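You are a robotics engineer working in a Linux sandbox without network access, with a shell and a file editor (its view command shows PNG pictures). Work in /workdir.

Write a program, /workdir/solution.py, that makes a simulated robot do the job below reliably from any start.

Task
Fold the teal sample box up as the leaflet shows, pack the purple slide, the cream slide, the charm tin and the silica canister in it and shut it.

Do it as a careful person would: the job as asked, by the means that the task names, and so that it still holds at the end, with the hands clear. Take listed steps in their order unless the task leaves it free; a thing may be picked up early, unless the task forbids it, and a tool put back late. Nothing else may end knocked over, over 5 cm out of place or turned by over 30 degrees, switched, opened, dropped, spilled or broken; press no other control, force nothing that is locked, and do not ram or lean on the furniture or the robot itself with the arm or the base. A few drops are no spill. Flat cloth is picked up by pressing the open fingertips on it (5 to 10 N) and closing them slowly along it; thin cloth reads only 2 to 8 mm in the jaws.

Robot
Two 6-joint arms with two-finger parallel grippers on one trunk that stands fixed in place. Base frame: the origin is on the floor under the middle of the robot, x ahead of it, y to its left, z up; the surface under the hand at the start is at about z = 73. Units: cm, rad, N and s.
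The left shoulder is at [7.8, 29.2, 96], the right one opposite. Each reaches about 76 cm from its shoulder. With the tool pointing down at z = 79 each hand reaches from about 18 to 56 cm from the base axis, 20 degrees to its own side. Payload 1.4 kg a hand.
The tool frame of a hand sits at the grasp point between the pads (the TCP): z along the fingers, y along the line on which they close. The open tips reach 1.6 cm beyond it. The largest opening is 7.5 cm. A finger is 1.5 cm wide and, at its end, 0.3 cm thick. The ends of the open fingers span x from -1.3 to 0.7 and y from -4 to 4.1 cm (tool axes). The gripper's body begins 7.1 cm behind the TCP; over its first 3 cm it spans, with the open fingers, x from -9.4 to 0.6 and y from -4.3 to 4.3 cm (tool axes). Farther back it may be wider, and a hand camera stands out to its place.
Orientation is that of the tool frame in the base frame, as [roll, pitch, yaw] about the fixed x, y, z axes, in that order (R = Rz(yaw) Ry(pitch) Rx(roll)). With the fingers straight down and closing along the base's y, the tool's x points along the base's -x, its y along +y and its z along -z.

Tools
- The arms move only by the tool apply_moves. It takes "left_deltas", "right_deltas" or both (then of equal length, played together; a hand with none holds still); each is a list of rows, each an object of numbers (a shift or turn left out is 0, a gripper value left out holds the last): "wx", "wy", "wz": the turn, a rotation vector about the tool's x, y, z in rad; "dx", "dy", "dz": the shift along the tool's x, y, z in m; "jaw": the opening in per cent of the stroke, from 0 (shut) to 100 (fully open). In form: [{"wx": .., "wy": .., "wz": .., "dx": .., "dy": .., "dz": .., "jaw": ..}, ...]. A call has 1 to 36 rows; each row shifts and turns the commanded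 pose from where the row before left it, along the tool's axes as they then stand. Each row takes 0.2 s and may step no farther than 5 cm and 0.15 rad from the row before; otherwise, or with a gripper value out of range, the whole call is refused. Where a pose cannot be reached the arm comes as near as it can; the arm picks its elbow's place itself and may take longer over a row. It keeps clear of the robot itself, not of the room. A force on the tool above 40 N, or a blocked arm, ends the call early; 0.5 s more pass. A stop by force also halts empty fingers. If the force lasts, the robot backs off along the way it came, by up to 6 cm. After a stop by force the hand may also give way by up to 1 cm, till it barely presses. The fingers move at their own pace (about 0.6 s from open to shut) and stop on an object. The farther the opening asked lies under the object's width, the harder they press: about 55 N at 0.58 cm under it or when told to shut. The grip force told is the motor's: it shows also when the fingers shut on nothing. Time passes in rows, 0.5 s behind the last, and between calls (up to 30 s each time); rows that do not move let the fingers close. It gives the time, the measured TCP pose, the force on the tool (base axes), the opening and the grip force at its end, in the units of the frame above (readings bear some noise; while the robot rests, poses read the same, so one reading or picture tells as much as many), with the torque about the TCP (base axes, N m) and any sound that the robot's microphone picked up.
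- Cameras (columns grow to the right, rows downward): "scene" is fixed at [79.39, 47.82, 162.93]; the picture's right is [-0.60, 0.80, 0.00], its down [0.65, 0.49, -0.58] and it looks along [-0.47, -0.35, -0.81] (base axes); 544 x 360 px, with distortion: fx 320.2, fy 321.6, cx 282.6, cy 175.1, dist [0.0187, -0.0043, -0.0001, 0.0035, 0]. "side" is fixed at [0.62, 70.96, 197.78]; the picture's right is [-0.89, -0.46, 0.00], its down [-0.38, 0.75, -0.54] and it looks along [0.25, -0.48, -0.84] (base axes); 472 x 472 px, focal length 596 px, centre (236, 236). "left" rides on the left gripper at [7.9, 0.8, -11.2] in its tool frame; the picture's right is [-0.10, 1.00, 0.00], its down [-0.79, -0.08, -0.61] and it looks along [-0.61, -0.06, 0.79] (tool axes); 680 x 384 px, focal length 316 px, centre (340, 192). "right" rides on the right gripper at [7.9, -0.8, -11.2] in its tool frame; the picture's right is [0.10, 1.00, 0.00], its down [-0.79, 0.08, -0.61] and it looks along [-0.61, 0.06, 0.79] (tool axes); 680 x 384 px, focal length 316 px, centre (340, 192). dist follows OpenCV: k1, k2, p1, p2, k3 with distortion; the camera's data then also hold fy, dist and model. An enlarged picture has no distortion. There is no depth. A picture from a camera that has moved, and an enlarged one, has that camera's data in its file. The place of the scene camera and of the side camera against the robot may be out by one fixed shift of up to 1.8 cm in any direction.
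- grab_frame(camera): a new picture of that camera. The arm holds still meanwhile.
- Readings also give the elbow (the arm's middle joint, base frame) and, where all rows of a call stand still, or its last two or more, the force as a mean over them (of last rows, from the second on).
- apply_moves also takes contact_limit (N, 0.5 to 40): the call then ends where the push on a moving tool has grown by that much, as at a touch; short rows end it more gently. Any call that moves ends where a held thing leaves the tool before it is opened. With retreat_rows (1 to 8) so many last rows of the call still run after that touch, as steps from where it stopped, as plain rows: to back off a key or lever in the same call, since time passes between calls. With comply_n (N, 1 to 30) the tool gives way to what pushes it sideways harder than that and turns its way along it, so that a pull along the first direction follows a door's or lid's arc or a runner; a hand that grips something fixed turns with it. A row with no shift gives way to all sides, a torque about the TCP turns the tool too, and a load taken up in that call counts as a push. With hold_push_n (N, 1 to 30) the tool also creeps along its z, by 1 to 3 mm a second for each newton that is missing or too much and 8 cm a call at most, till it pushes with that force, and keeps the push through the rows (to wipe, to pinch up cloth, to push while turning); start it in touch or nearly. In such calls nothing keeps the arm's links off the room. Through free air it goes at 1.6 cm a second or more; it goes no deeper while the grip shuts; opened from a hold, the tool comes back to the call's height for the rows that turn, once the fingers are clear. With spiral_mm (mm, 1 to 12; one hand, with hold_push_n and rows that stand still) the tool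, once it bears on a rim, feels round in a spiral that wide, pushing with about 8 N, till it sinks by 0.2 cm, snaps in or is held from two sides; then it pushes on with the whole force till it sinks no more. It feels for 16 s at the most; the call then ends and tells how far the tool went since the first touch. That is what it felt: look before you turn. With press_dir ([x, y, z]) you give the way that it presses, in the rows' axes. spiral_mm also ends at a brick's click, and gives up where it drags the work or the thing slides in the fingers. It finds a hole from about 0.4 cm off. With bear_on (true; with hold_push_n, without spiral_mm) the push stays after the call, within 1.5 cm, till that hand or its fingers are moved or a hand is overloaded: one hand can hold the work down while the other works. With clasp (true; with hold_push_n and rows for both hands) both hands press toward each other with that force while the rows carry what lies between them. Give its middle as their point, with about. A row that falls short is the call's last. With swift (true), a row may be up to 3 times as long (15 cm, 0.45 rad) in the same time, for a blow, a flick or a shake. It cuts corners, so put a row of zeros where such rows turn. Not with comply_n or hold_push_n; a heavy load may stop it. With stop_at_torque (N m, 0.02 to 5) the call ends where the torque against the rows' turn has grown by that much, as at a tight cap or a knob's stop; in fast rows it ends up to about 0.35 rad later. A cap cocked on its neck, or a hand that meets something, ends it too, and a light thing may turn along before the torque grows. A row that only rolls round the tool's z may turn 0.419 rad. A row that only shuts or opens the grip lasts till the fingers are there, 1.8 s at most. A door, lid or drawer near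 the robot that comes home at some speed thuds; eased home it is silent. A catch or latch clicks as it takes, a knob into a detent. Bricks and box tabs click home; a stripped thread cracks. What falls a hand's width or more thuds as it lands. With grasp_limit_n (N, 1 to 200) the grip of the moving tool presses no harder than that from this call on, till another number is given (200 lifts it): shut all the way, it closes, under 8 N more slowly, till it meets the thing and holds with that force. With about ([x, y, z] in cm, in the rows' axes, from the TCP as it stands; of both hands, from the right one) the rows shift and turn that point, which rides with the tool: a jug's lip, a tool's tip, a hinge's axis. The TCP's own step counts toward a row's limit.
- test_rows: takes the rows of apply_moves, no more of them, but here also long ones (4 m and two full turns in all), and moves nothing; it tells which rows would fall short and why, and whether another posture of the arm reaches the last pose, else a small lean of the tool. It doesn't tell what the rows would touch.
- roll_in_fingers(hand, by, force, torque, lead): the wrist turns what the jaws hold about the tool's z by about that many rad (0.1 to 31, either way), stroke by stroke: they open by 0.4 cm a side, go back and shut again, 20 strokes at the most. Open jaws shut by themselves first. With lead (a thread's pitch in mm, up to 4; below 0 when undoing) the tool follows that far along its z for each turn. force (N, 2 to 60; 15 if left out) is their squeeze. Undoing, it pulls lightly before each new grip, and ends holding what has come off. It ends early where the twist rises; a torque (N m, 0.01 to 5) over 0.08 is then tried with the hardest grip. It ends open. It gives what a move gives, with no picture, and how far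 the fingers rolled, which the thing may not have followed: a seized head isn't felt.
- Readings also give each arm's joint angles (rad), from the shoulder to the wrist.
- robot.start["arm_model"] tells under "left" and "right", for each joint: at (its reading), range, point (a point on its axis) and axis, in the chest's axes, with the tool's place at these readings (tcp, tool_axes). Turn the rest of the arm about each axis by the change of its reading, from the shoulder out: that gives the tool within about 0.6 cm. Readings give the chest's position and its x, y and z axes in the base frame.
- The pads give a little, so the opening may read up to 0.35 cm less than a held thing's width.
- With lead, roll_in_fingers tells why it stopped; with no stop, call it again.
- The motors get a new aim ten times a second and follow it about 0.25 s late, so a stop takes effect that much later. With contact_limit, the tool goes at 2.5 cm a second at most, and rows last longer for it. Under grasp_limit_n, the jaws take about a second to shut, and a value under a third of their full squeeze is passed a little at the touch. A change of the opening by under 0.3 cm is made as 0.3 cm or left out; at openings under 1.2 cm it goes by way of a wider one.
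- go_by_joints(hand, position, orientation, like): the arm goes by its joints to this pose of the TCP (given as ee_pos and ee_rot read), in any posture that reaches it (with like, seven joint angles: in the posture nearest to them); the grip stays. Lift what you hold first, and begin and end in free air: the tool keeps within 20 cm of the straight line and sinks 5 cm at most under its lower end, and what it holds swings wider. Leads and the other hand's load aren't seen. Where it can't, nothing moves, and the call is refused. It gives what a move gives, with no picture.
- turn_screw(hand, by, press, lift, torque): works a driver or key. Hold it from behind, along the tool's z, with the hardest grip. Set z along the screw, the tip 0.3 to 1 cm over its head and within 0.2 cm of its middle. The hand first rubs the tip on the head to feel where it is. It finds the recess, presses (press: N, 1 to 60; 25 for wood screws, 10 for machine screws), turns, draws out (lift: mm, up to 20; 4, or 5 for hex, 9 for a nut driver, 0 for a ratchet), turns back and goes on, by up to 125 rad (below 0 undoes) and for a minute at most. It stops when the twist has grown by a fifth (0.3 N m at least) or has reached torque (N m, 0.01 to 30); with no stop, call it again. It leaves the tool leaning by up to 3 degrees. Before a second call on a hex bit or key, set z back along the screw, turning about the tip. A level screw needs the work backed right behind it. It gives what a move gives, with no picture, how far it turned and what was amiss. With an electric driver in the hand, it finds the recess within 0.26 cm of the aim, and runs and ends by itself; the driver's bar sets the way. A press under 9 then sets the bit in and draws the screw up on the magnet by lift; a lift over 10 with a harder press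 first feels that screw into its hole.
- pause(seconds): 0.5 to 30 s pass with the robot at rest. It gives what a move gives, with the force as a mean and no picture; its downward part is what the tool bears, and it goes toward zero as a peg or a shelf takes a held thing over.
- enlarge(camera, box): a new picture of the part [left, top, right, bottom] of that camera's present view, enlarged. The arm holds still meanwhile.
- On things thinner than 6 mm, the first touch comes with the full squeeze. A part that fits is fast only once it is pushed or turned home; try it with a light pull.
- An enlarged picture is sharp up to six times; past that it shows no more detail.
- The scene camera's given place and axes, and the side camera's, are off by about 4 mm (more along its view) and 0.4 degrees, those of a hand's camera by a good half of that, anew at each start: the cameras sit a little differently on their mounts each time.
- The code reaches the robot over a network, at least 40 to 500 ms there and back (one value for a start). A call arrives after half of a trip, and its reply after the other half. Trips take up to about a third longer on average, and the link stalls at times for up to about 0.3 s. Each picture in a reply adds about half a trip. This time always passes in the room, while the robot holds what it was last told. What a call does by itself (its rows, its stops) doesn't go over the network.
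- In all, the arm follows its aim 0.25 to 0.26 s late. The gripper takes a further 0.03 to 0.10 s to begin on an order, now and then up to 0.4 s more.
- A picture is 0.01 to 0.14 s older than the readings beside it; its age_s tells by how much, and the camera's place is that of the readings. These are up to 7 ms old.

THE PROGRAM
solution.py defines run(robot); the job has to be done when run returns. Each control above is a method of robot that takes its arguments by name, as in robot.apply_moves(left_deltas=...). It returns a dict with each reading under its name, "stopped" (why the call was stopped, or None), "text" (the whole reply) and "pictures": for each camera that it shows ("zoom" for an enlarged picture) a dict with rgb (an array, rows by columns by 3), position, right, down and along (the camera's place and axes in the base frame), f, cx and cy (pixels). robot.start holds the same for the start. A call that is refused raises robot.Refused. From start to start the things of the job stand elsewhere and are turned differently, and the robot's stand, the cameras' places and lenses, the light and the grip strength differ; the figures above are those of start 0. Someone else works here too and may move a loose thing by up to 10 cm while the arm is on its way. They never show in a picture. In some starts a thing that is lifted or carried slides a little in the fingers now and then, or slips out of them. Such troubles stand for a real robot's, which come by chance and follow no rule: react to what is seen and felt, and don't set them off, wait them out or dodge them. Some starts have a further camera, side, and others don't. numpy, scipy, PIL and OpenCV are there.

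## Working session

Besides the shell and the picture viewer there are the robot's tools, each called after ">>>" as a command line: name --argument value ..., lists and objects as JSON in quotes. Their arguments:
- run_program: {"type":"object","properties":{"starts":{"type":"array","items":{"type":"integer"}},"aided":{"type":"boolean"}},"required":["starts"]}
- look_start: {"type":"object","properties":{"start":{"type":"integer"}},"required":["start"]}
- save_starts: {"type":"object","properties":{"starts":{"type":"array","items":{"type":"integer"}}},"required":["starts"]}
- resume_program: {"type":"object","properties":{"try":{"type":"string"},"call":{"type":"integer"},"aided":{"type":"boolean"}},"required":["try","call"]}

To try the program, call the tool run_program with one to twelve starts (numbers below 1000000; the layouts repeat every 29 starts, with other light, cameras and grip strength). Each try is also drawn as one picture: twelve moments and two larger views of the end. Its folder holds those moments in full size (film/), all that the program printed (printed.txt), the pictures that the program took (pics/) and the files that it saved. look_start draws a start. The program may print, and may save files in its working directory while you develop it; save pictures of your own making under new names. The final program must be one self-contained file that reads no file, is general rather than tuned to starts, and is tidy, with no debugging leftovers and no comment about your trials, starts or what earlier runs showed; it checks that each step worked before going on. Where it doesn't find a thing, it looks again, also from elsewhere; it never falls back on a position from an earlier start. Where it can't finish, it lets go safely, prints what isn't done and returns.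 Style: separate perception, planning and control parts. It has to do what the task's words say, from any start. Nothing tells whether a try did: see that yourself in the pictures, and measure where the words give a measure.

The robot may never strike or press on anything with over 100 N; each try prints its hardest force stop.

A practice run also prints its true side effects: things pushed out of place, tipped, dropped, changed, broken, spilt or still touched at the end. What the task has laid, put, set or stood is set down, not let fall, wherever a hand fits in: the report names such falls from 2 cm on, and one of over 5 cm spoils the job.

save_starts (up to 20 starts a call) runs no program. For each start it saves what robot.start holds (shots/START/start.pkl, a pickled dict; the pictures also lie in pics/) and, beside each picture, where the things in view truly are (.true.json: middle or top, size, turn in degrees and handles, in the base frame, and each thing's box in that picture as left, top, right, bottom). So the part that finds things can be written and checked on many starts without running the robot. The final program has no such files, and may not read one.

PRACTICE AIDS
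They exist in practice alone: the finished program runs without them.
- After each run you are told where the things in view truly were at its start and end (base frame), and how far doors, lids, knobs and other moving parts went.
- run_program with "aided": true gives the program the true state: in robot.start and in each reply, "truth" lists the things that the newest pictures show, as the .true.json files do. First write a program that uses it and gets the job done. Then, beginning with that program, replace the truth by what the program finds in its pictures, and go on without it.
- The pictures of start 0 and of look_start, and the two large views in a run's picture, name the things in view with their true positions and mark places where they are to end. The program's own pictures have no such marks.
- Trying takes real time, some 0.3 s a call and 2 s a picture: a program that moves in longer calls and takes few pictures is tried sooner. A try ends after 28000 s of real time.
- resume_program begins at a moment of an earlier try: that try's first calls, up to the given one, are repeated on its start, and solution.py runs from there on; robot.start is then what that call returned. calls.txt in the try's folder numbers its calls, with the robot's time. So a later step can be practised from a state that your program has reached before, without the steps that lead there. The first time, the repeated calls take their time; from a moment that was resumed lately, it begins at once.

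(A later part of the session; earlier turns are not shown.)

```bash
cd /workdir && cat src/b_perception.py
```

```text
# ======================================================================================================
# Perception: pictures
# ======================================================================================================

def sampled(image, pixels):
    u, v = np.moveaxis(pixels.astype(np.float32), -1, 0)
    return cv2.remap(image, u, v, cv2.INTER_LINEAR, borderMode=cv2.BORDER_REPLICATE)


def read_pose(reading, hand):
    return pose(reading[hand + "_ee_pos"], Rotation.from_euler("xyz", reading[hand + "_ee_rot"]).as_matrix())


def camera_pose(picture):
    axes = Rotation.from_matrix(np.stack([picture[key] for key in ("right", "down", "along")], 1))
    return pose(picture["position"], axes.as_matrix())


class View:
    """A hand camera's picture, its pose (axes: right, down, along) and the arms' readings."""

    def __init__(self, camera, picture, joints, openings):
        self.camera, self.joints, self.openings = camera, dict(joints), dict(openings)
        self.rgb, self.focal = picture["rgb"], picture["f"]
        self.centre = np.array([picture["cx"], picture["cy"]]) - 0.5
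        if "dist" in picture:
            lens, ideal = (np.array([[self.focal, 0, self.centre[0]], [0, fy, self.centre[1]], [0, 0, 1]])
                           for fy in (picture["fy"], self.focal))
            self.rgb = cv2.undistort(self.rgb, lens, np.array(picture["dist"], float), None, ideal)
        self.told = self.pose = camera_pose(picture)
        self.size = np.array(self.rgb.shape[1::-1])
        red, green, blue = np.moveaxis(cv2.GaussianBlur(self.rgb.astype(np.float32), (0, 0), 0.7), -1, 0)
        self.teal = np.minimum(green, 1.15 * blue) - red
        self.tint = self.teal / (green + 20)
        self.hidden = self.blank_mask()

    @cached_property
    def tones(self):
        return Tones(self)

    def shrunk(self, factor):
        small = copy.copy(self)
        small.focal, small.centre = self.focal / factor, self.centre / factor
        small.rgb, small.tint, small.hidden = (image[::factor, ::factor] for image in (self.rgb, self.tint, self.hidden))
        return small

    def blank_mask(self):
        return np.zeros(self.rgb.shape[:2], np.uint8)

    def local(self, points):
        return moved(inverse(self.pose), points)

    def pixels(self, points):
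        local = self.local(points)
        return local[..., :2] / np.maximum(local[..., 2:], 0.5) * self.focal + self.centre

    def shows(self, points, border=4):
        pixels = self.pixels(points)
        return (self.local(points)[..., 2] > 3) & ((pixels > border) & (pixels < self.size - 1 - border)).all(-1)

    def on_level(self, pixels, z):
        """Where the rays through these pixels meet a level plane."""
        slopes = (np.asarray(pixels, float) - self.centre) / self.focal
        rays = slopes @ self.pose[:3, :2].T + self.pose[:3, 2]
        return self.pose[:3, 3] + rays * (z - self.pose[2, 3]) / rays[..., 2:]

    def paint(self, mask, corners, value=1):
        """Fills a polygon in space, as far as it lies before the camera."""
        local, kept = self.local(corners), []
        for a, b in zip(local, np.roll(local, -1, 0)):
            if a[2] >= 1:
                kept.append(a)
            if (a[2] >= 1) != (b[2] >= 1):
                kept.append(a + (b - a) * (1 - a[2]) / (b[2] - a[2]))
        if len(kept) > 2:
            kept = np.array(kept)
            pixels = kept[:, :2] / kept[:, 2:] * self.focal + self.centre
            cv2.fillPoly(mask, [np.round(pixels * 8).astype(np.int32)], value, cv2.LINE_8, 3)

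    def hide(self, points):
        """Marks the hull of these points as hiding what lies behind."""
        points = points[self.local(points)[:, 2] > 0.7]
        if len(points) > 2:
            cv2.fillConvexPoly(self.hidden, cv2.convexHull(self.pixels(points).astype(np.int32)), 1)


def finger_corners(opening, side):
    return np.array([(x, side * (opening / 2 + y), z) for x, y, z in (
        (0.4, -0.1, 1.7), (-1.3, -0.1, 1.7), (0.4, 0.4, 1.7), (-1.3, 0.4, 1.7), (0.6, -0.1, -7),
        (0.6, 2.7, -6), (0.6, 2.7, -8), (-9, 2.7, -7), (-9, -0.1, -7))])


PALM_CORNERS = np.array(list(itertools.product((0.8, -9.4), (-5.5, 5.5), (-6.6, -10))), float)
BALL = unit([p for p in itertools.product((-1, 0, 1), repeat=3) if any(p)])


def hide_arms(view, belief):
    view.hidden[:] = 0
    for hand, arm in belief.arms.items():
        tool, joints, _ = arm.chain(belief.actual(hand, view.joints[hand]))
        for side in (1, -1):
            view.hide(moved(tool, finger_corners(view.openings[hand], side)))
        view.hide(moved(tool, PALM_CORNERS))
        if hand != view.camera:
            links = [*joints[1:5], moved(tool, (-4.4, 0, -10)), moved(tool, (8.5, 0, -12.5))]
            for a, b, radius in zip(links, links[1:], (6, 6, 5.5, 5.5, 4)):
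                view.hide(np.vstack([a + radius * BALL, b + radius * BALL]))
    view.hidden = cv2.dilate(view.hidden, np.ones((7, 7), np.uint8))


# ======================================================================================================
# Perception: the edges of the box
# ======================================================================================================

def blank_chart():
    """The flat blank drawn in millimetres, each panel with its number from 1 on."""
    chart = np.zeros((700, 700), np.uint8)
    for i, panel in enumerate(PANELS.values()):
        cv2.fillPoly(chart, [np.round(panel.outline * 10 + 350).astype(np.int32)], i + 1)
    return chart


def panel_at(points):
    """The index of the panel at points of the flat blank; -1 beside it."""
    u, v = np.clip(np.round(points[:, :2] * 10 + 350), 0, 699).astype(int).T
    return CHART[v, u].astype(int) - 1


def rim_samples():
    rims = [edge_samples(panel.outline, 0.5) for panel in PANELS.values()]
    owners = np.concatenate([np.full(len(points), i) for i, (points, _) in enumerate(rims)])
    return *map(np.vstack, zip(*rims)), owners


CHART = blank_chart()
RIM_POINTS, RIM_DIRECTIONS, RIM_OWNERS = rim_samples()
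RIM_IS_CUT = panel_at(RIM_POINTS + 0.3 * RIM_DIRECTIONS[:, ::-1] * (1, -1)) < 0
RIM_IS_CUT |= np.isin(RIM_OWNERS, [i for i, name in enumerate(PANELS) if "ear" in name]) & (abs(RIM_POINTS[:, 1]) > 7.4)
MOVED_BY = np.array([[crease in creases_under(name) for crease in CREASES] for name in PANELS])


@dataclass
class Edges:
    """Points at which the box's teal ends in a picture, with their panels and their outward normals (pixels)."""
    points: np.ndarray
    owners: np.ndarray
    normals: np.ndarray


def covered(box, eye, points):
    """Whether a panel lies between the eye and each point."""
    hits = np.zeros(len(points), bool)
    for i, name in enumerate(PANELS):
        to_panel = inverse(box.frames[name])
        start, rays = moved(to_panel, eye), (points - eye) @ to_panel[:3, :3].T
        share = (CARD * (start[2] > 0) - start[2]) / (rays[:, 2] + 1e-9)
        hits |= (share > 0) & (share < 0.992) & (panel_at(start + share[:, None] * rays) == i)
    return hits


def silhouette(view, box):
    mask = view.blank_mask()
    for name, panel in PANELS.items():
        view.paint(mask, moved(box.frames[name], lifted(panel.outline, CARD / 2)))
    return mask


def outline(view, box, inside=True):
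    """The box's silhouette, rounded at the creases, and inside of it the card's cut edges, which are brown."""
    eye = view.pose[:3, 3]
    middles, along, outward, front = np.zeros((4, len(RIM_POINTS), 3))
    for i, name in enumerate(PANELS):
        frame, own = box.frames[name], RIM_OWNERS == i
        middles[own], along[own] = moved(frame, lifted(RIM_POINTS[own], CARD / 2)), RIM_DIRECTIONS[own] @ frame[:3, :2].T
        outward[own], front[own] = np.cross(along[own], frame[:3, 2]), frame[:3, 2] * np.sign((eye - frame[:3, 3]) @ frame[:3, 2])
    rays = unit(middles - eye)
    aside = unit(np.cross(along, rays))
    aside *= np.sign((aside * outward).sum(1, keepdims=True))
    points = middles + CARD / 2 * np.where(RIM_IS_CUT[:, None], front, aside)
    pixels = view.pixels(middles)
    normals = unit((view.pixels(middles + 0.05 * along) - pixels)[:, ::-1] * (1, -1) + 1e-9)
    normals *= np.sign(((view.pixels(middles + 0.05 * aside) - pixels) * normals).sum(1, keepdims=True))
    cut = RIM_IS_CUT & (((pixels - view.pixels(points)) * normals).sum(1) > 0.8) & inside
    across = sampled(silhouette(view, box), pixels[:, None] + normals[:, None] * np.array([-2.5, 2.5, 4, 5.5])[:, None])
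    kept = view.shows(points) & (across[:, 0] > 0) & (cut | ~across[:, 1:].any(1)) & ((rays * front).sum(1) < -0.1)
    kept &= sampled(view.hidden, pixels[None])[0] == 0
    if inside:
        kept[kept] = ~(covered(box, eye, middles[kept]) & across[kept, 1:].any(1))
    return Edges(points[kept], RIM_OWNERS[kept], normals[kept])


def edge_offsets(view, edges, reach):
    """How far out (pixels) the step from teal to something else lies at each point, and if there is one."""
    if not len(edges.points):
        return np.zeros(0), np.zeros(0, bool)
    steps = np.arange(-reach - 3, reach + 3.01, 0.5)
    pixels = view.pixels(edges.points)[:, None] + edges.normals[:, None] * steps[:, None]
    teal, tint, hidden = (sampled(image, pixels) for image in (view.teal, view.tint, view.hidden))
    inner, outer, steps = tint[:, :-8], np.minimum(tint[:, 6:-2], tint[:, 8:]), steps[4:-4]
    drop = np.where((inner > 0.17) & (outer < 0.6 * inner) & (hidden[:, 8:] == 0), teal[:, 2:-6] - teal[:, 6:-2], 0)
    best = np.argmax(np.cbrt(np.maximum(drop - 3, 0)) * (1 - 0.5 * abs(steps) / (reach + 1)), 1).clip(1, len(steps) - 2)
    for _ in range(3):
        a, b, c = (drop[np.arange(len(best)), best + k] for k in (-1, 0, 1))
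        best = (best + (c > b) - (a > b) * 1).clip(1, len(steps) - 2)
    a, b, c = (drop[np.arange(len(best)), best + k] for k in (-1, 0, 1))
    return steps[best] + 0.5 * np.clip(0.5 * (a - c) / np.minimum(a - 2 * b + c, -1e-6), -1, 1), b > 6


def agreement(view, box):
    """Counts the edge points that the picture bears out, less those that it does not."""
    offsets, found = edge_offsets(view, outline(view, box), 5)
    return (found * np.exp(-(offsets / 3) ** 2) - 0.4).sum()


def mismatch(view, box):
    """The teal that joins the box's silhouette from outside, and what is not teal within it, as shares of its area."""
    small = view.shrunk(2)
    drawn, teal = silhouette(small, box), (small.tint > 0.2) & (small.hidden == 0)
    within, beyond = (cv2.erode(mask, np.ones((7, 7))) > small.hidden for mask in (drawn, 1 - drawn))
    patches = cv2.connectedComponents(cv2.erode(teal.astype(np.uint8), np.ones((3, 3))))[1]
    joined = np.isin(patches, patches[within]) & (patches > 0)
    return np.array([(joined & beyond).sum(), (within & ~teal).sum()]) / (within.sum() + 500)


def climbed(score, state, strides):
    """The best score and state that hill climbing finds; a state is an x and a y, followed by angles."""
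    best, steps = score(state), np.diag([1, 1] + [5] * (len(state) - 2))
    for stride in strides:
        for _ in range(4 + 2 * len(state)):
            tries = state + stride * np.vstack([steps, -steps])
            scores = [score(attempt) for attempt in tries]
            if max(scores) <= best:
                break
            best, state = max(scores), tries[np.argmax(scores)]
    return best, state


def likeliest_box(view, box, loose, anywhere):
    """The box that covers the most teal, with the loose creases at any angle: near its last place, or anywhere."""
    small = view.shrunk(4)
    worth = np.where(small.tint > 0.17, 1.0, -1.0) * (small.hidden == 0)

    def shaped(state):
        return (box.folded(dict(zip(loose, state[3:]))) if loose else box).at(state[:3])

    def score(state):
        return worth[silhouette(small, shaped(state)) > 0].sum()

    if anywhere:
        places = np.array(list(itertools.product((34, 42, 50), (-12, 0, 12), range(0, 360, 20))), float)
    else:
        places = place_of(box.place) + list(itertools.product((-7, 0, 7), (-7, 0, 7), (-20, 0, 20)))
    guesses = sorted((np.r_[place, [box.angles[name] for name in loose]] for place in places), key=score, reverse=True)
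    rough = max((climbed(score, guess, (3, 1.5)) for guess in guesses[:10 if anywhere else 4]), key=lambda result: result[0])
    return shaped(climbed(score, rough[1], (0.8, 0.4))[1])


# ======================================================================================================
# Perception: one Kalman filter for the errors of arms and cameras and for the state of the box
# ======================================================================================================

PLAY = np.radians([0.12, 0.15, 0.15, 0.3, 0.3, 0.3])
PLAY_RANGE = 0.8


@dataclass
class Fit:
    """A state that suits a picture, the panels of the edge points sought in it, and which of them were there."""
    mean: np.ndarray
    cov: np.ndarray
    box: Box
    owners: np.ndarray
    fitting: np.ndarray

    def share(self):
        return self.fitting.sum() / max(1, len(self.fitting))

    def score(self):
        return (self.fitting - 0.4).sum()

    def shows(self, name):
        """Whether the edges that hang on this crease were made out."""
        fitting = self.fitting[MOVED_BY[self.owners, CREASES.index(name)]]
        return fitting.sum() >= max(7, 0.7 * len(fitting))

    def is_sound(self, view):
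        """Whether most edges were found, and the areas agree too; an open box may show samples."""
        spill, holes = mismatch(view, self.box)
        shut = self.box.angles["back"] + self.box.angles["lid"] > 150
        return self.share() > 0.65 and self.fitting.sum() > 15 and spill < 0.1 and holes < (0.12 if shut else 0.5)


class Belief:
    """Holds each joint's fixed offset and its changing play, the cameras' mounts, and the box."""

    def __init__(self, start):
        self.arms = {hand: Kinematics(start, hand) for hand in HANDS}
        self.cameras = {hand: inverse(read_pose(start, hand)) @ camera_pose(start["pictures"][hand]) for hand in HANDS}
        spreads = {"place": (50, 50, 90), "creases": [0.3] * len(CREASES)}
        for hand in HANDS:
            spreads[hand, "offset"] = np.radians([1.2, 1.5, 1.7, 2.2, 2, 2])
            spreads[hand, "play"] = PLAY
            spreads[hand, "mount"] = [0.2] * 3 + [0.005] * 3
        ends = np.cumsum([len(spread) for spread in spreads.values()])
        self.slots = {key: slice(end - len(spreads[key]), end) for key, end in zip(spreads, ends)}
        self.mean = np.zeros(ends[-1])
        self.cov = np.diag(np.concatenate(list(spreads.values())) ** 2)
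        self.last_joints = {hand: np.zeros(6) for hand in HANDS}

    def __getitem__(self, key):
        return self.mean[self.slots[key]]

    @property
    def box(self):
        return Box(flat_pose(*self["place"]), dict(zip(CREASES, self["creases"])))

    def nearness(self, hand, joints):
        """How much of the play that was seen last still holds at these joints."""
        distance = np.linalg.norm(joints - self.last_joints[hand], axis=-1, keepdims=True)
        return np.exp(-(distance / PLAY_RANGE) ** 2)

    def joint_errors(self, hand, joints):
        return self[hand, "offset"] + self[hand, "play"] * self.nearness(hand, joints) + self.arms[hand].sag(joints)

    def actual(self, hand, joints):
        return joints + self.joint_errors(hand, joints)

    def forget(self, index, spread, value=None):
        """Sets entries anew, with no tie to what was known."""
        index = np.atleast_1d(np.arange(len(self.mean))[index])
        self.cov[index] = self.cov[:, index] = 0
        self.cov[index, index] = np.square(spread)
        if value is not None:
            self.mean[index] = value

    def expect(self, angles, spread):
        for name, angle in angles.items():
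            self.forget(self.slots["creases"].start + CREASES.index(name), spread, angle)

    def spread(self, name):
        return math.sqrt(np.diag(self.cov)[self.slots["creases"]][CREASES.index(name)])

    def doubtful(self):
        return [name for name in CREASES if self.spread(name) > 3]

    def loosen(self, key, spread):
        slot = self.slots[key]
        self.cov[slot, slot] += np.diag(np.square(spread))

    def carry_play(self, hand, joints):
        slot, kept = self.slots[hand, "play"], self.nearness(hand, joints)[0]
        self.mean[slot] *= kept
        self.cov[slot] *= kept
        self.cov[:, slot] *= kept
        self.loosen((hand, "play"), PLAY * math.sqrt(1.05 - kept ** 2))
        self.last_joints[hand] = joints

    def locate(self, view):
        """Sets the view's camera pose; returns how it shifts and turns with each entry of the state."""
        hand, slopes = view.camera, np.zeros((6, len(self.mean)))
        arm, joints, mount = self.arms[hand], self.actual(hand, view.joints[hand]), self[hand, "mount"]
        view.pose = arm.tool(joints) @ inverse(arm.tool(view.joints[hand])) @ view.told @ pose(mount[:3], turned(mount[3:]))
        for part in ("offset", "play"):
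            slopes[:, self.slots[hand, part]] = arm.jacobian(joints, view.pose[:3, 3])
        slopes[:, self.slots[hand, "mount"]] = np.kron(np.eye(2), view.pose[:3, :3])
        return slopes

    def edge_slopes(self, view, box, edges, camera_slopes):
        """How each edge point moves along its normal with each entry of the state."""
        local, points = view.local(edges.points), edges.points
        depthwise = -(edges.normals * local[:, :2]).sum(1) / local[:, 2]
        gradient = (np.c_[edges.normals, depthwise] * view.focal / local[:, 2:]) @ view.pose[:3, :3].T
        slopes = -np.c_[gradient, np.cross(points - view.pose[:3, 3], gradient)] @ camera_slopes

        def turning(point, axis):
            return np.radians(np.cross(points - point, gradient) @ axis)

        slopes[:, self.slots["place"]] = np.c_[gradient[:, :2], turning(box.place[:3, 3], EZ)]
        folds = np.stack([turning(*box.crease(name)) for name in CREASES], 1)
        slopes[:, self.slots["creases"]] = folds * MOVED_BY[edges.owners]
        return slopes

    def fit(self, view, guess, reaches):
        """Iterated update from a first guess, with edges sought ever nearer; changes nothing yet."""
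        prior, root = self.mean, np.linalg.cholesky(self.cov + 1e-12 * np.eye(len(self.mean)))
        whitened = np.linalg.solve(root, guess - prior)
        for reach in reaches:
            self.mean = prior + root @ whitened
            box, camera_slopes = self.box, self.locate(view)
            edges = outline(view, box, inside=reach <= 8)
            offsets, found = edge_offsets(view, edges, reach)
            slopes, step = self.edge_slopes(view, box, edges, camera_slopes) @ root, 0 * whitened
            for scale in max(0.5, reach / 5) * np.array([2, 2, 1, 1, 1, 1]):
                weights = found / (12 * (scale ** 2 + (offsets - slopes @ step) ** 2))
                information = slopes.T @ (slopes * weights[:, None]) + np.eye(len(prior))
                step = np.linalg.solve(information, slopes.T @ (weights * offsets) - whitened)
            whitened = whitened + step
        self.mean = prior + root @ whitened
        self.locate(view)
        fit = Fit(self.mean, root @ np.linalg.solve(information, root.T), self.box, edges.owners,
                  found & (abs(offsets - slopes @ step) < 1.1 + 0.05 * view.focal / view.local(edges.points)[:, 2]))
        self.mean = prior
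        return fit

    def with_best_angle(self, view, fit, name):
        """A guess with one crease at the angle that suits the picture best."""
        index = self.slots["creases"].start + CREASES.index(name)
        expected, spread = self.mean[index], math.sqrt(self.cov[index, index])
        angles = np.arange(max(-40 if "ear" in name else 0, expected - 3 * spread), min(130, expected + 3 * spread), 2.5)
        guess = fit.mean.copy()
        guess[index] = max(angles, key=lambda angle: agreement(view, fit.box.folded({name: angle}))
                           - ((angle - expected) / spread) ** 2 / 2)
        return guess

    def best_fit(self, view, guess):
        """Fits the whole, then each crease that is in doubt; None if the picture does not bear the result out."""
        fit = max((self.fit(view, guess, (30, 20, 12, 8, 8, 5, 3)[first:]) for first in (0, 2, 3)), key=Fit.score)
        for name in self.doubtful():
            fit = self.fit(view, self.with_best_angle(view, fit, name), (5, 3))
        fit = self.fit(view, fit.mean, (3,))
        return fit if fit.is_sound(view) else None

    def update(self, view, anywhere=False):
        """Takes a hand camera's picture in, if the box can be made out in it; returns the fit or None."""
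        self.carry_play(view.camera, view.joints[view.camera])
        self.loosen("creases", [np.clip(abs(angle) / 25, 0.1, 1) * (self.spread(name) < 2.5) for name, angle in self.box.angles.items()])
        self.locate(view)
        hide_arms(view, self)
        fit = None if anywhere else self.best_fit(view, self.mean)
        if not fit or fit.share() < 0.8:
            self.locate(view)
            guess, known = self.mean.copy(), self.cov.copy()
            likeliest = likeliest_box(view, self.box, [name for name in CREASES if self.spread(name) > 6], anywhere)
            guess[:3 + len(CREASES)] = *place_of(likeliest.place), *likeliest.angles.values()
            guess[2] = self.mean[2] + wrapped(guess[2] - self.mean[2])
            self.loosen("place", (50, 50, 500) if anywhere else (5, 5, 15))
            elsewhere, self.cov = self.best_fit(view, guess), known
            if elsewhere and elsewhere.share() > 0.8 and elsewhere.score() > (1.3 * fit.score() if fit else 0) + 12:
                fit = elsewhere
        if fit:
            unseen = {name: (self.box.angles[name], self.spread(name)) for name in self.doubtful() if not fit.shows(name)}
            self.mean, self.cov = fit.mean, fit.cov
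            for name, (angle, spread) in unseen.items():
                self.expect({name: angle}, spread)
        self.locate(view)
        return fit


# ======================================================================================================
# Perception: the samples and the table
# ======================================================================================================

class Tones:
    """Which pixels of a view show the bare table, and which the samples' colours."""

    def __init__(self, view):
        red, green, blue = np.moveaxis(np.log(cv2.GaussianBlur(view.rgb.astype(np.float32), (0, 0), 1) + 4), -1, 0)
        shade = np.dstack([red - green, blue - green, green])
        brown = (abs(shade[..., :2] - (0.21, -0.23)) < 0.12).all(-1) & (view.hidden == 0)
        shade -= np.median(shade[brown], 0) if brown.any() else (0.21, -0.23, 4.7)
        plain = (abs(shade) < (0.06, 0.07, 0.6)).all(-1) & brown
        sums = cv2.blur(np.dstack([shade, 1 + 0 * red]) * plain[..., None], (161, 161))
        redness, blueness, brightness = np.moveaxis(shade - sums[..., :3] / (sums[..., 3:] + 0.02), -1, 0)
        self.bare = (abs(redness) < 0.065) & (abs(blueness) < 0.085) & (brightness < 0.3)
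        rosy = (redness > 0.15) & (blueness > 0.17) & (blueness < redness + 0.2)
        self.purple = (blueness > 0.33) & (redness > -0.25) & (brightness < 0.4) & ~rosy
        self.pale = ~self.bare & (redness > -0.3) & (abs(blueness - 0.15) < 0.27) & (brightness > -0.2) & ~self.purple | rosy
        self.pink = self.pale & (redness > -0.08) & (blueness > 0.17)


def figure(view, sample):
    """The sample's silhouette in a view; of the tin only the top, since its side mirrors the table."""
    mask = view.blank_mask()
    for part in sample.parts:
        shown = part[part[:, 2] > 0] if sample.parts is TIN else part
        pixels = view.pixels(moved(flat_pose(*sample.place), shown))
        cv2.fillConvexPoly(mask, cv2.convexHull(np.round(pixels * 8).astype(np.int32)), 1, cv2.LINE_8, 3)
    return mask


def blob_places(view, coloured, sample):
    """First guesses from the patches of a sample's colour that have about its size."""
    count, labels, stats, _ = cv2.connectedComponentsWithStats(cv2.erode(coloured.astype(np.uint8), np.ones((3, 3))))
    for i in np.flatnonzero(stats[1:, cv2.CC_STAT_AREA] > 25) + 1:
        points = view.on_level(np.argwhere(labels == i)[::3, ::-1], TABLE + 1.8)
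        spreads, axes = np.linalg.eigh(np.cov(points[:, :2].T))
        length = 4 * math.sqrt(spreads[1])
        if view.local(points)[:, 2].min() > 5 and (7 < length < 19 if sample.is_slide else 1.5 < length < 6):
            yield np.array([*points.mean(0)[:2], heading(axes[:, 1]) + 90])


def sightings(view, box, sample):
    """The places at which a view may show the sample, each with its credibility from 0 to 1."""
    tones, visible = view.tones, view.hidden == 0
    coloured = (tones.purple if "purple" in sample.name else tones.pale) & visible
    worth = (2 * coloured.astype(np.float32) - 1) * visible
    ground = tones.bare | (silhouette(view, box) > 0) & ~coloured

    def score(place):
        mask = figure(view, sample.at(place))
        return cv2.mean(worth, mask)[0] * cv2.countNonZero(mask)

    guesses = list(blob_places(view, coloured, sample))
    if sample.place is not None and view.shows(sample.cloud()).mean() > 0.5:
        guesses.append(sample.place)
    for guess in guesses:
        fits = [climbed(score, guess + (0, 0, turn), (0.8, 0.3, 0.1)) for turn in ((0, 180) if sample.is_slide else (0,))]
        seen = sample.at(max(fits, key=lambda fit: fit[0])[1] * (1, 1, sample.is_slide))
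        mask, cloud = figure(view, seen), seen.cloud()
        shown = view.shows(cloud) & (sampled(view.hidden, view.pixels(cloud)[None])[0] == 0)
        distance = cv2.distanceTransform(1 - mask, cv2.DIST_L2, 3) * view.local(cloud)[:, 2].mean() / view.focal
        inside, ring = (mask > 0) & visible, (distance > 0.3) & (distance < 1.2) & visible
        if shown.mean() > 0.5 and inside.any() and ring.any():
            pink = tones.pink[inside].mean()
            hue = 0.6 + 0.4 * pink if sample.parts is TIN else 1 - 0.7 * pink
            yield shown.mean() * coloured[inside].mean() * ground[ring].mean() * hue, seen


def best_sighting(views, box, sample, plausible):
    """The sample where the views agree on it most, or None."""
    found = [(weight, seen) for view in views for weight, seen in sightings(view, box, sample)
             if weight > 0.55 and plausible(seen)]

    def support(sighting):
        return sighting[0] + sum(weight ** 2 for weight, seen in found if seen.distance(sighting[1]) < 3)

    return max(found, key=support)[1] if found else None


CELL = 0.5
CELLS = np.stack(np.meshgrid(np.arange(5, 95, CELL), np.arange(-80, 80, CELL), [TABLE], indexing="ij"), -1)[:, :, 0]


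def cells_near(points, distance):
    return cKDTree(points[:, :2]).query(CELLS[..., :2], distance_upper_bound=distance)[0] < distance


class Table:
    """The table's near edge and right end, and what stands on it besides the things of the job."""

    def __init__(self, views, known):
        seen = bare = 0
        for view in views:
            pixels = view.pixels(CELLS)
            shown = view.shows(CELLS, 0) & (sampled(view.hidden, pixels) == 0) & (unit(view.pose[:3, 3] - CELLS)[..., 2] > 0.45)
            seen, bare = seen + shown, bare + shown * sampled(view.tones.bare.astype(np.uint8), pixels)
        share, known = bare / np.maximum(seen, 1), cells_near(known, 2)
        worth = np.where(seen > 0, 2 * share - 1, -0.05) * ~known * (CELLS[..., :2] < (62, 35)).all(-1)
        self.frame = self.corner(worth * ((worth > 0) | (np.cumsum(worth > 0.9, 0) < 12)))
        taken = (share < 0.25) & (seen > 0) & ~known & (self.inset(CELLS) > 2)
        taken = cv2.morphologyEx(taken.astype(np.uint8), cv2.MORPH_OPEN, np.ones((7, 7))) > 0
        self.obstacles = self.relief(taken)
        self.free = CELLS[(seen > 0) & ~taken & (self.inset(CELLS) > 0)]

    @staticmethod
    def corner(worth):
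        """The frame whose first quadrant takes in the most worth."""
        def best(yaw):
            local = CELLS[..., :2].reshape(-1, 2) @ rotation(EZ, yaw)[:2, :2]
            bins = np.arange(5, 75, CELL), np.arange(-85, 70, CELL)
            sums = np.histogram2d(*local.T, bins, weights=worth.ravel())[0][::-1, ::-1].cumsum(0).cumsum(1)[::-1, ::-1]
            i, j = np.unravel_index(sums.argmax(), sums.shape)
            return sums.max(), flat_pose(0, 0, yaw) @ pose((bins[0][i], bins[1][j], 0))

        return max(map(best, np.arange(-5, 5.1, 0.5)), key=lambda result: result[0])[1]

    def relief(self, taken):
        """Points on the obstacles: what stands at the back is taken to be tall and to lean away, the rest to be low."""
        behind = moved(inverse(self.frame), CELLS)[..., 0] > 37
        low = taken & (np.cumsum(taken & ~behind, 0) > 0) & (np.cumsum(np.diff(taken, axis=0, prepend=0) > 0, 0) == 1)
        heights = np.where(low, 7, np.minimum(2 * CELL * np.cumsum(taken & ~low, 0), 35))
        rim = taken & (cv2.erode(taken.astype(np.uint8), np.ones((3, 3))) == 0)
        points = CELLS + heights[..., None] * EZ
        return np.vstack([points[::4, ::4][taken[::4, ::4]], points[rim][::3], CELLS[rim & low][::3] + 3 * EZ])

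    def inset(self, points):
        """How far points lie in from the table's edges."""
        return moved(inverse(self.frame), points)[..., :2].min(-1)
```

```bash
cd /workdir && cat dev/dbg.py dev/go.sh dev/full.py dev/ev.py dev/lifts.py mk.sh tmp/ed.py; ls runs | tail -20
```

```text
# ---------------------------------------------------------------- development only
import pickle, sys, time, os, traceback
np.set_printoptions(precision=2, suppress=True, linewidth=200)
TRUE_NAMES={'front':'front wall','top':'wall top','inner':'inner wall','back':'back wall','lid':'lid','flap':'lid flap','side+':'right side','side-':'left side','front ear+':'right front ear','front ear-':'left front ear','back ear+':'right back ear','back ear-':'left back ear','wing+':'right lid wing','wing-':'left lid wing'}
def short(n): return ''.join(w[0] for w in n[:-1].split())+n[-1] if n[-1] in '+-' else n
def f1(v): return '['+' '.join(f'{x:.1f}' for x in v)+']'
def f2(v): return '['+' '.join(f'{x:.2f}' for x in v)+']'
MUTE=set(); LOUD=False; CHEAT=False
class Spy:
    """wraps the robot: counts calls, keeps the truth, logs"""
    def __init__(s,robot,n=0):
        s.r=robot; s.start=robot.start; s.n=n; s.truth={}; s.fresh=set(); s.log=open('log.txt','w'); s.see(robot.start); s.Refused=robot.Refused; s.views=[]; s.mute=MUTE
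    def see(s,r):
        if r.get('truth'):
            t={t['name'].replace('teal sample box','').strip() or 'box':t for t in r['truth']}; s.truth.update(t); s.fresh=set(t)
    def __getattr__(s,name):
        def call(**kw):
            r=getattr(s.r,name)(**kw); s.n+=1; s.see(r)
            if name=='test_rows': s.log.write(f"{s.n} test {[ (k,v[:150]) for k,v in r.items() if 'short' in k]}\n")
            elif name!='grab_frame' and name!='enlarge':
                snd=[l for l in r['text'].split('\n') if 'sound' in l.lower() or 'heard' in l.lower() or 'click' in l.lower()]
                if 'out of reach' in r['text']: snd+=[re.sub(r'[\[\]]','',l)[:300] for l in r['text'].split('\n') if 'out of reach' in l]
                s.log.write(f"{s.n} {name} {[k for k in kw]} {r['stopped']} {snd} {s.line()}\n")
                if LOUD and (snd or r['stopped']): print('   call',s.n,r['stopped'],snd)
                if LOUD and 'out of reach' in r['text']: print('   call',s.n,[l[:400] for l in r['text'].split('\n') if 'out of reach' in l])
            s.log.flush(); return r
        return call
    def angles(s): return {k:s.truth[v]['now'] for k,v in TRUE_NAMES.items() if v in s.truth}
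    def place(s): b=s.truth['box']; return [b['centre'][0],b['centre'][1],b['yaw']]
    def line(s):
        if 'box' not in s.truth: return ''
        b=s.truth['box']
        return f1(s.place())+(f" t{b['tilt']}" if b['tilt'] else '')+' '+' '.join(f"{short(k)}={a:.0f}"+('' if TRUE_NAMES[k] in s.fresh else '?') for k,a in s.angles().items() if abs(a)>0.5 and k not in s.mute)
def cheat(belief,spy):
    belief.forget(belief.slots['place'],(.04,.04,.3),spy.place()); belief.expect(spy.angles(),0.5)
def drawn(view,box,k=1):
    im=cv2.resize(view.rgb,None,fx=k,fy=k,interpolation=cv2.INTER_CUBIC)
    for c in cv2.findContours(view.hidden,cv2.RETR_LIST,cv2.CHAIN_APPROX_SIMPLE)[0]: cv2.polylines(im,[c*k],True,(90,90,255),1)
    for n,p in PANELS.items():
        X=moved(box.frames[n],lifted(p.outline,CARD/2))
        for a,b in zip(X,np.roll(X,-1,0)):
            if view.local(a)[2]>2 and view.local(b)[2]>2:
                cv2.line(im,*[tuple(int(t) for t in np.round(((view.pixels(q)+.5)*k-.5)*8)) for q in(a,b)],(255,255,0),1,cv2.LINE_AA,3)
    return im
def save_png(name,im): cv2.imwrite(name,im[...,::-1])
def dump_state(spy,belief,arms,name,extra=None):
    st=dict(spy.start); st['pictures']={h:{k:v for k,v in st['pictures'][h].items() if k!='rgb'} for h in HANDS}
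    pickle.dump(dict(n=spy.n,start=st,mean=belief.mean,cov=belief.cov,last=belief.last_joints,cmd=arms.commands,told=arms.told_openings,grips=arms.grips,reading={k:v for k,v in arms.reading.items() if k!='pictures'},truth=spy.truth,extra=extra),open(f'ck_{name}.pkl','wb'))
    spy.log.write(f'{spy.n} CK {name}\n')
def load_state(robot,path):
    d=pickle.load(open(path,'rb')); spy=Spy(robot,d['n']); spy.start=d['start']; spy.truth=d['truth']|spy.truth
    belief=Belief(d['start']); belief.mean,belief.cov,belief.last_joints=d['mean'],d['cov'],d['last']
    arms=Arms(spy,belief); arms.take(d['reading']); arms.commands,arms.told_openings,arms.grips=d['cmd'],d['told'],d['grips']
    return spy,belief,arms,d['extra']
def desc(s,box=None):
    T=s.aims[min(2,len(s.aims)-1)].pose
    if box: T=inverse(box.place)@T
    return f"{s.hand} m={s.merit:.2f} p={f1(T[:3,3])} z={f2(T[:3,2])} x={f2(T[:3,0])}"
class DevJob(Job):
    def setup(s,robot,ck=None):
        if ck:
            s.spy,s.belief,s.arms,extra=load_state(robot,ck); s.view=s.table=None; s.samples={}; s.other_shapes=[]
            if extra:
                s.table=Table.__new__(Table); s.table.__dict__.update(extra['table'])
                s.samples={x.name:x.at(extra['samples'][x.name]) for x in SAMPLES if x.name in extra['samples']}
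                s.belief.cameras=extra['cameras']; s.arms.clicks=extra.get('clicks',0)
        else:
            s.spy=Spy(robot); Job.__init__(s,s.spy)
        s.tally=[]; return s
    def note(s,*a): s.spy.log.write(f"{s.spy.n} ## "+' '.join(map(str,a))+'\n'); s.spy.log.flush()
    def repeat(s,what,done,move,expected,*watched,**kw):
        n=[0]
        def counted():
            n[0]+=1; s.note('TRY',what,watched,n[0])
            try: move()
            except Stopped as e: s.note('STOPPED',e); s.tally.append('!'+str(e)[:60]); raise
        try: Job.repeat(s,what,done,counted,expected,*watched,**kw)
        finally:
            if n[0]: s.tally.append((short(watched[0]) if watched else what.split()[1])+(f"={s.box.angles[watched[0]]:.0f}" if watched else '')+(f'x{n[0]}' if n[0]>1 else ''))
    def begin(s,stroke): s.note('BEGIN',desc(stroke,stroke.aims[0].box)); return Job.begin(s,stroke)
    def carry(s,sample,places,into_box):
        s.note('CARRY',sample.name,f1(sample.place),into_box); s.tally.append(sample.name[:4]+('>box' if into_box else '>table'))
        try: Job.carry(s,sample,places,into_box)
        except Stopped as e: s.note('STOPPED',e); s.tally.append('!'+str(e)[:60]); raise
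        except Unreachable as e: s.tally.append('(no way)'); raise
    def take_up(s,g):
        s.note('GRASP',desc(g)); r=Job.take_up(s,g); s.note('HELD',r,s.arms.openings[g.hand]); return r
    def sighted(s,views,sample):
        r=Job.sighted(s,views,sample); t=s.spy.truth.get(sample.name)
        s.note('SIGHT',sample.name,r and f1(r.place),t and f1([*t['centre'],t['yaw'],t['tilt']])); return r
    def items(s):
        B=inverse(flat_pose(*s.spy.place())) if 'box' in s.spy.truth else np.eye(4)
        return ' '.join(f"{x.name[:4]}{f1(moved(B,s.spy.truth[x.name]['centre']))}"+(f"t{s.spy.truth[x.name]['tilt']}" if s.spy.truth[x.name]['tilt'] else '') for x in SAMPLES if x.name in s.spy.truth)
    def play(s,a=0,b=99):
        for i,(name,step) in list(enumerate(s.steps()))[a:b]:
            t=time.time(); s.note('STEP',name); s.tally=[]
            try: step()
            except (Unfinished,Stopped) as e:
                print('FAIL',name,s.spy.n,e,*s.tally,s.spy.line()); s.withdraw(); return False
            except Exception: print('CRASH',name,s.spy.n,traceback.format_exc()[-900:]); return False
            if s.tally or i==0: print(i,f'c{s.spy.n}',*s.tally,*([f1(place_of(s.table.frame))] if i==0 else []))
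            s.ck(i)
        s.park(*HANDS); print('END',s.spy.line(),s.items()); return True
    def look(s,hand,*a,**k):
        pre=copy.deepcopy((s.belief.mean,s.belief.cov,s.belief.last_joints)); fit=Job.look(s,hand,*a,**k); v=s.view
        e=s.belief['place']-s.spy.place() if 'box' in s.spy.truth else np.zeros(3); e[2]=wrapped(e[2])
        t=s.spy.angles(); bad=' '.join(f"{short(n)}{s.box.angles[n]:.0f}/{t[n]:.0f}" for n in t if TRUE_NAMES[n] in s.spy.fresh and abs(t[n]-s.box.angles[n])>3)
        s.spy.log.write(f"{s.spy.n} LOOK {hand} {fit.share() if fit else -1:.2f} n{fit.fitting.sum() if fit else 0} err{f1(e)} {bad}\n")
        cv2.imwrite(f'v{s.spy.n:03d}_{hand}.jpg',drawn(v,s.box)[...,::-1])
        pickle.dump((v.camera,v.told,v.focal,v.centre,v.rgb,v.joints,v.openings,s.spy.truth,s.spy.fresh,s.belief.mean,pre),open(f'v{s.spy.n:03d}_{hand}.vw','wb'))
        if CHEAT:
            wrong={n:t[n] for n in t if TRUE_NAMES[n] in s.spy.fresh and abs(t[n]-s.box.angles[n])>max(4,2*s.belief.spread(n))}
            if wrong: s.belief.expect(wrong,1); s.tally.append('~'+','.join(short(n) for n in wrong)+f'@{s.spy.n}')
        return fit
    def sync(s,tag=''):
        s.spy.grab_frame(camera='scene'); print(tag,s.spy.n,s.spy.line())
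    def ck(s,name): dump_state(s.spy,s.belief,s.arms,name,dict(table=s.table.__dict__,samples={k:v.place for k,v in s.samples.items()},cameras=s.belief.cameras,clicks=s.arms.clicks) if s.table else None)
    def say(s,tag,h):
        M=inverse(s.box.place)@s.arms.tool(h); w=s.arms.openings[h]; r=s.arms.reading
        print(tag,*[f1(moved(M,(-.45,sg*w/2,1.6))) for sg in(1,-1)],'w',w,'F',np.round(s.box.place[:3,:3].T@r.get(h+'_mean force',r[h+'_ft_force']),0),s.spy.line())
def devjob(robot,ck=None): return DevJob.__new__(DevJob).setup(robot,ck)
_take=Arms.take
def _logged_take(s,r):
    _take(s,r)
    if hasattr(s,'commands') and isinstance(s.robot,Spy):
        s.robot.log.write('      '+' | '.join(f"{h[0]} gap {gap(s.commands[h],s.poses[h])[0]:.1f} {np.degrees(gap(s.commands[h],s.poses[h])[1]):.0f}d F{f1(r.get(h+'_mean force',r[h+'_ft_force']))} w{s.openings[h]}" for h in HANDS)+'\n')
Arms.take=_logged_take
def stepwise(j,hand,aims,tag=''):
    for i,a in enumerate(aims):
        try: j.arms.follow(hand,[a])
        except Stopped as e: print('STOP',i,e); j.say(f'{tag}{i}',hand); return False
        j.say(f'{tag}{i} g{gap(j.arms.commands[hand],j.arms.poses[hand])[0]:.1f}',hand)
    return True
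_trail=Arms.trailing
def _logged_trail(s,hand,aim):
    r=_trail(s,hand,aim); s.robot.log.write(f'      feel push {np.linalg.norm(aim.push):.1f} lag {r[0]:.2f} give {r[1]:.2f}\n'); return r
Arms.trailing=_logged_trail
def steps(j,st,aims,names):
    orig=j.arms.pass_through; k=[0]
    def pt(d):
        (hand,batch),=d.items()
        for a in batch:
            orig({hand:[a]}); t=j.spy.angles(); M=inverse(j.box.place)@j.arms.tool(hand); w=j.arms.openings[hand]
            print(k[0],*[round(a.box.angles[n]) for n in names[:3]],'|',*[round(t[n]) for n in names],f1((moved(M,a.at)-moved(inverse(j.box.place)@a.pose,a.at))),f'w{w:.1f} G{j.arms.reading[hand+"_grasp_force"]:.0f} P{np.linalg.norm(a.push):.1f} g{gap(j.arms.commands[hand],j.arms.poses[hand])[0]:.1f}'); k[0]+=1
    j.arms.pass_through=pt
    try: j.arms.follow(st.hand,aims)
    finally: del j.arms.pass_through
def offjob(ck):
    class R: start={}; Refused=Exception
    os.makedirs('/workdir/tmp/mock',exist_ok=True); ck=os.path.abspath(ck); here=os.getcwd(); os.chdir('/workdir/tmp/mock'); j=devjob(R(),ck); os.chdir(here); return j
def why(j,strokes,n=6):
    out=[]
    for s in strokes:
        s.joints,m,strain=commanded_joints(j.belief,s.hand,s.aims)
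        ms=j.belief.arms[s.hand].solve(np.array([a.pose for a in s.aims]))[1]
        cs=[clearance(replace(s,aims=[a]),j.obstacles) for a in s.aims] if m>0 else [-9]
        out.append((min(m,.05)+min(min(cs),.5)/100,f"{desc(s,j.box)} margin {m:.2f}@{ms.argmin()} strain {strain:.2f} clear {min(cs):.1f}@{np.argmin(cs)}"))
    for _,l in sorted(out,reverse=True)[:n]: print(l)
#!/bin/bash
# go.sh [RUN_START:STEP ...]: dev build that runs from the start, or resumes from whichever of these checkpoints matches
cd /workdir; l=""
for a in "$@"; do r=${a%%_*}; s=${a#*_}; d=/workdir/runs/$(printf %03d $r)_start${s%%:*}; l="$l'$d/ck_${a##*:}.pkl',"; echo $(basename $d) $(grep " CK ${a##*:}\$" $d/log.txt); done
sed "s#^CKS=.*#CKS=[$l]#" dev/full.py > dev/r.py; ./mk.sh dev/r.py
CKS=[]
def run(robot):
    st=robot.start
    if not CKS or st.get('time_s',1)==0: return devjob(robot).play()
    def off(p):
        r=pickle.load(open(p,'rb'))['reading']
        return sum(np.linalg.norm(np.subtract(r[h+'_ee_pos'],st[h+'_ee_pos'])) for h in HANDS)+abs(r['time_s']-st['time_s'])/50
    p=min(CKS,key=off); devjob(robot,p).play(int(p.split('_')[-1][:-4])+1)
"""events of a run: ev.py RUN FIRST LAST [crease names to show]"""
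import sys,re,glob
d=sorted(glob.glob(f'/workdir/runs/{int(sys.argv[1].split("_")[0]):03d}_'+('start'+sys.argv[1].split('_')[1] if '_' in sys.argv[1] else '*')))[0]
a,b=int(sys.argv[2]),int(sys.argv[3]); names=sys.argv[4:]; n=0; last=None; out=[]
for l in open(d+'/log.txt'):
    m=re.match(r'(\d+) (\S+)',l)
    if m: n=int(m.group(1))
    if not a<=n<=b: continue
    if not m:
        if names and 'feel' in l and out: out[-1]+=' '+re.sub(r'feel push (\S+) lag (\S+) give (\S+)',r'P\1 L\2',l.strip())
        continue
    k=m.group(2)
    if k=='apply_moves':
        st=re.search(r"\] (.*?) \[(.*?)\] (\[.*?\])(.*)",l)
        vals=dict(re.findall(r'(\S+?)=(-?\d+)',st.group(4))); cur=(st.group(3),[vals.get(x,'0') for x in names])
        if st.group(1)!='None' or st.group(2): out.append(f"{n} {st.group(1)[:150]} {st.group(2)[:80]}")
        if names and cur!=last: out.append(f"{n} {l.split()[2][2]} {cur[0] if not last or cur[0]!=last[0] else ''} {' '.join(cur[1])}")
        last=cur
    elif k=='test':
        if '[]' not in l: out.append(l.strip()[:150])
    elif k=='LOOK':
        if '/' in l or float(l.split()[3])<.75: out.append(l.strip())
    else: out.append(l.strip()[:170].replace('## ',''))
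print(' | '.join(out) if names else '\n'.join(out))
import sys,re,glob
for pat in sys.argv[1:]:
  for d in sorted(glob.glob(f'/workdir/runs/{pat}*')):
    L=open(d+'/log.txt').read().split('\n'); i=0
    while i<len(L):
        m=re.search(r'TRY the (\S+) cannot be raised',L[i])
        if m:
            name=m.group(1); key={'side+':'s+','side-':'s-','wing+':'w+','wing-':'w-'}.get(name,name); out=[]; hand='l'; seen=False
            for k in range(i+1,min(i+40,len(L))):
                l=L[k]
                if 'BEGIN' in l: hand=l.split()[3][0]; head=l.split('BEGIN ')[1]
                if 'LOOK' in l and not seen: seen=True; err=l.split('err')[1].split(']')[0]+']'; continue
                if seen and 'apply_moves' in l:
                    g=lambda key:int((re.search(' '+re.escape(key)+r'=(-?\d+)',l) or [0,0])[1])
                    a=g(key)+(g('front')+g('top') if key=='inner' else 0)
                    part=L[k+1].split('|')[hand=='r']
                    out.append(f"{a}{'!' if 'blocked' in l else '?' if 'left the tool' in l else ''}(w{part.split(' w')[1].strip()})")
                if seen and (' test ' in l or 'TRY' in l): break
            print(d[-11:].strip('/s'),L[i].split()[0],name,head[:1],re.sub(r' x=.*','',head.split('p=')[1]),*out[1:6])
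        i+=1
#!/bin/bash
cd /workdir; cat src/[a-z]_*.py ${1:+dev/dbg.py} "$@" > solution.py; python3 -m py_compile solution.py
def sub(f,a,b,n=1):
    s=open(f).read(); assert s.count(a)>=1,(f,a); open(f,'w').write(s.replace(a,b) if n==0 else s.replace(a,b,n))
G,P,C,K,W,T=('/workdir/src/'+x+'.py' for x in('a_geometry','b_perception','c_planning','d_control','e_worker','f_task')); D='/workdir/dev/dbg.py'
083_start18
083_start24
084_start4
085_start4
086_start4
087_start4
088_start4
089_start4
090_start4
091_start4
092_start4
093_start4
094_start0
094_start1
094_start2
094_start9
095_start0
095_start1
095_start3
095_start9
```

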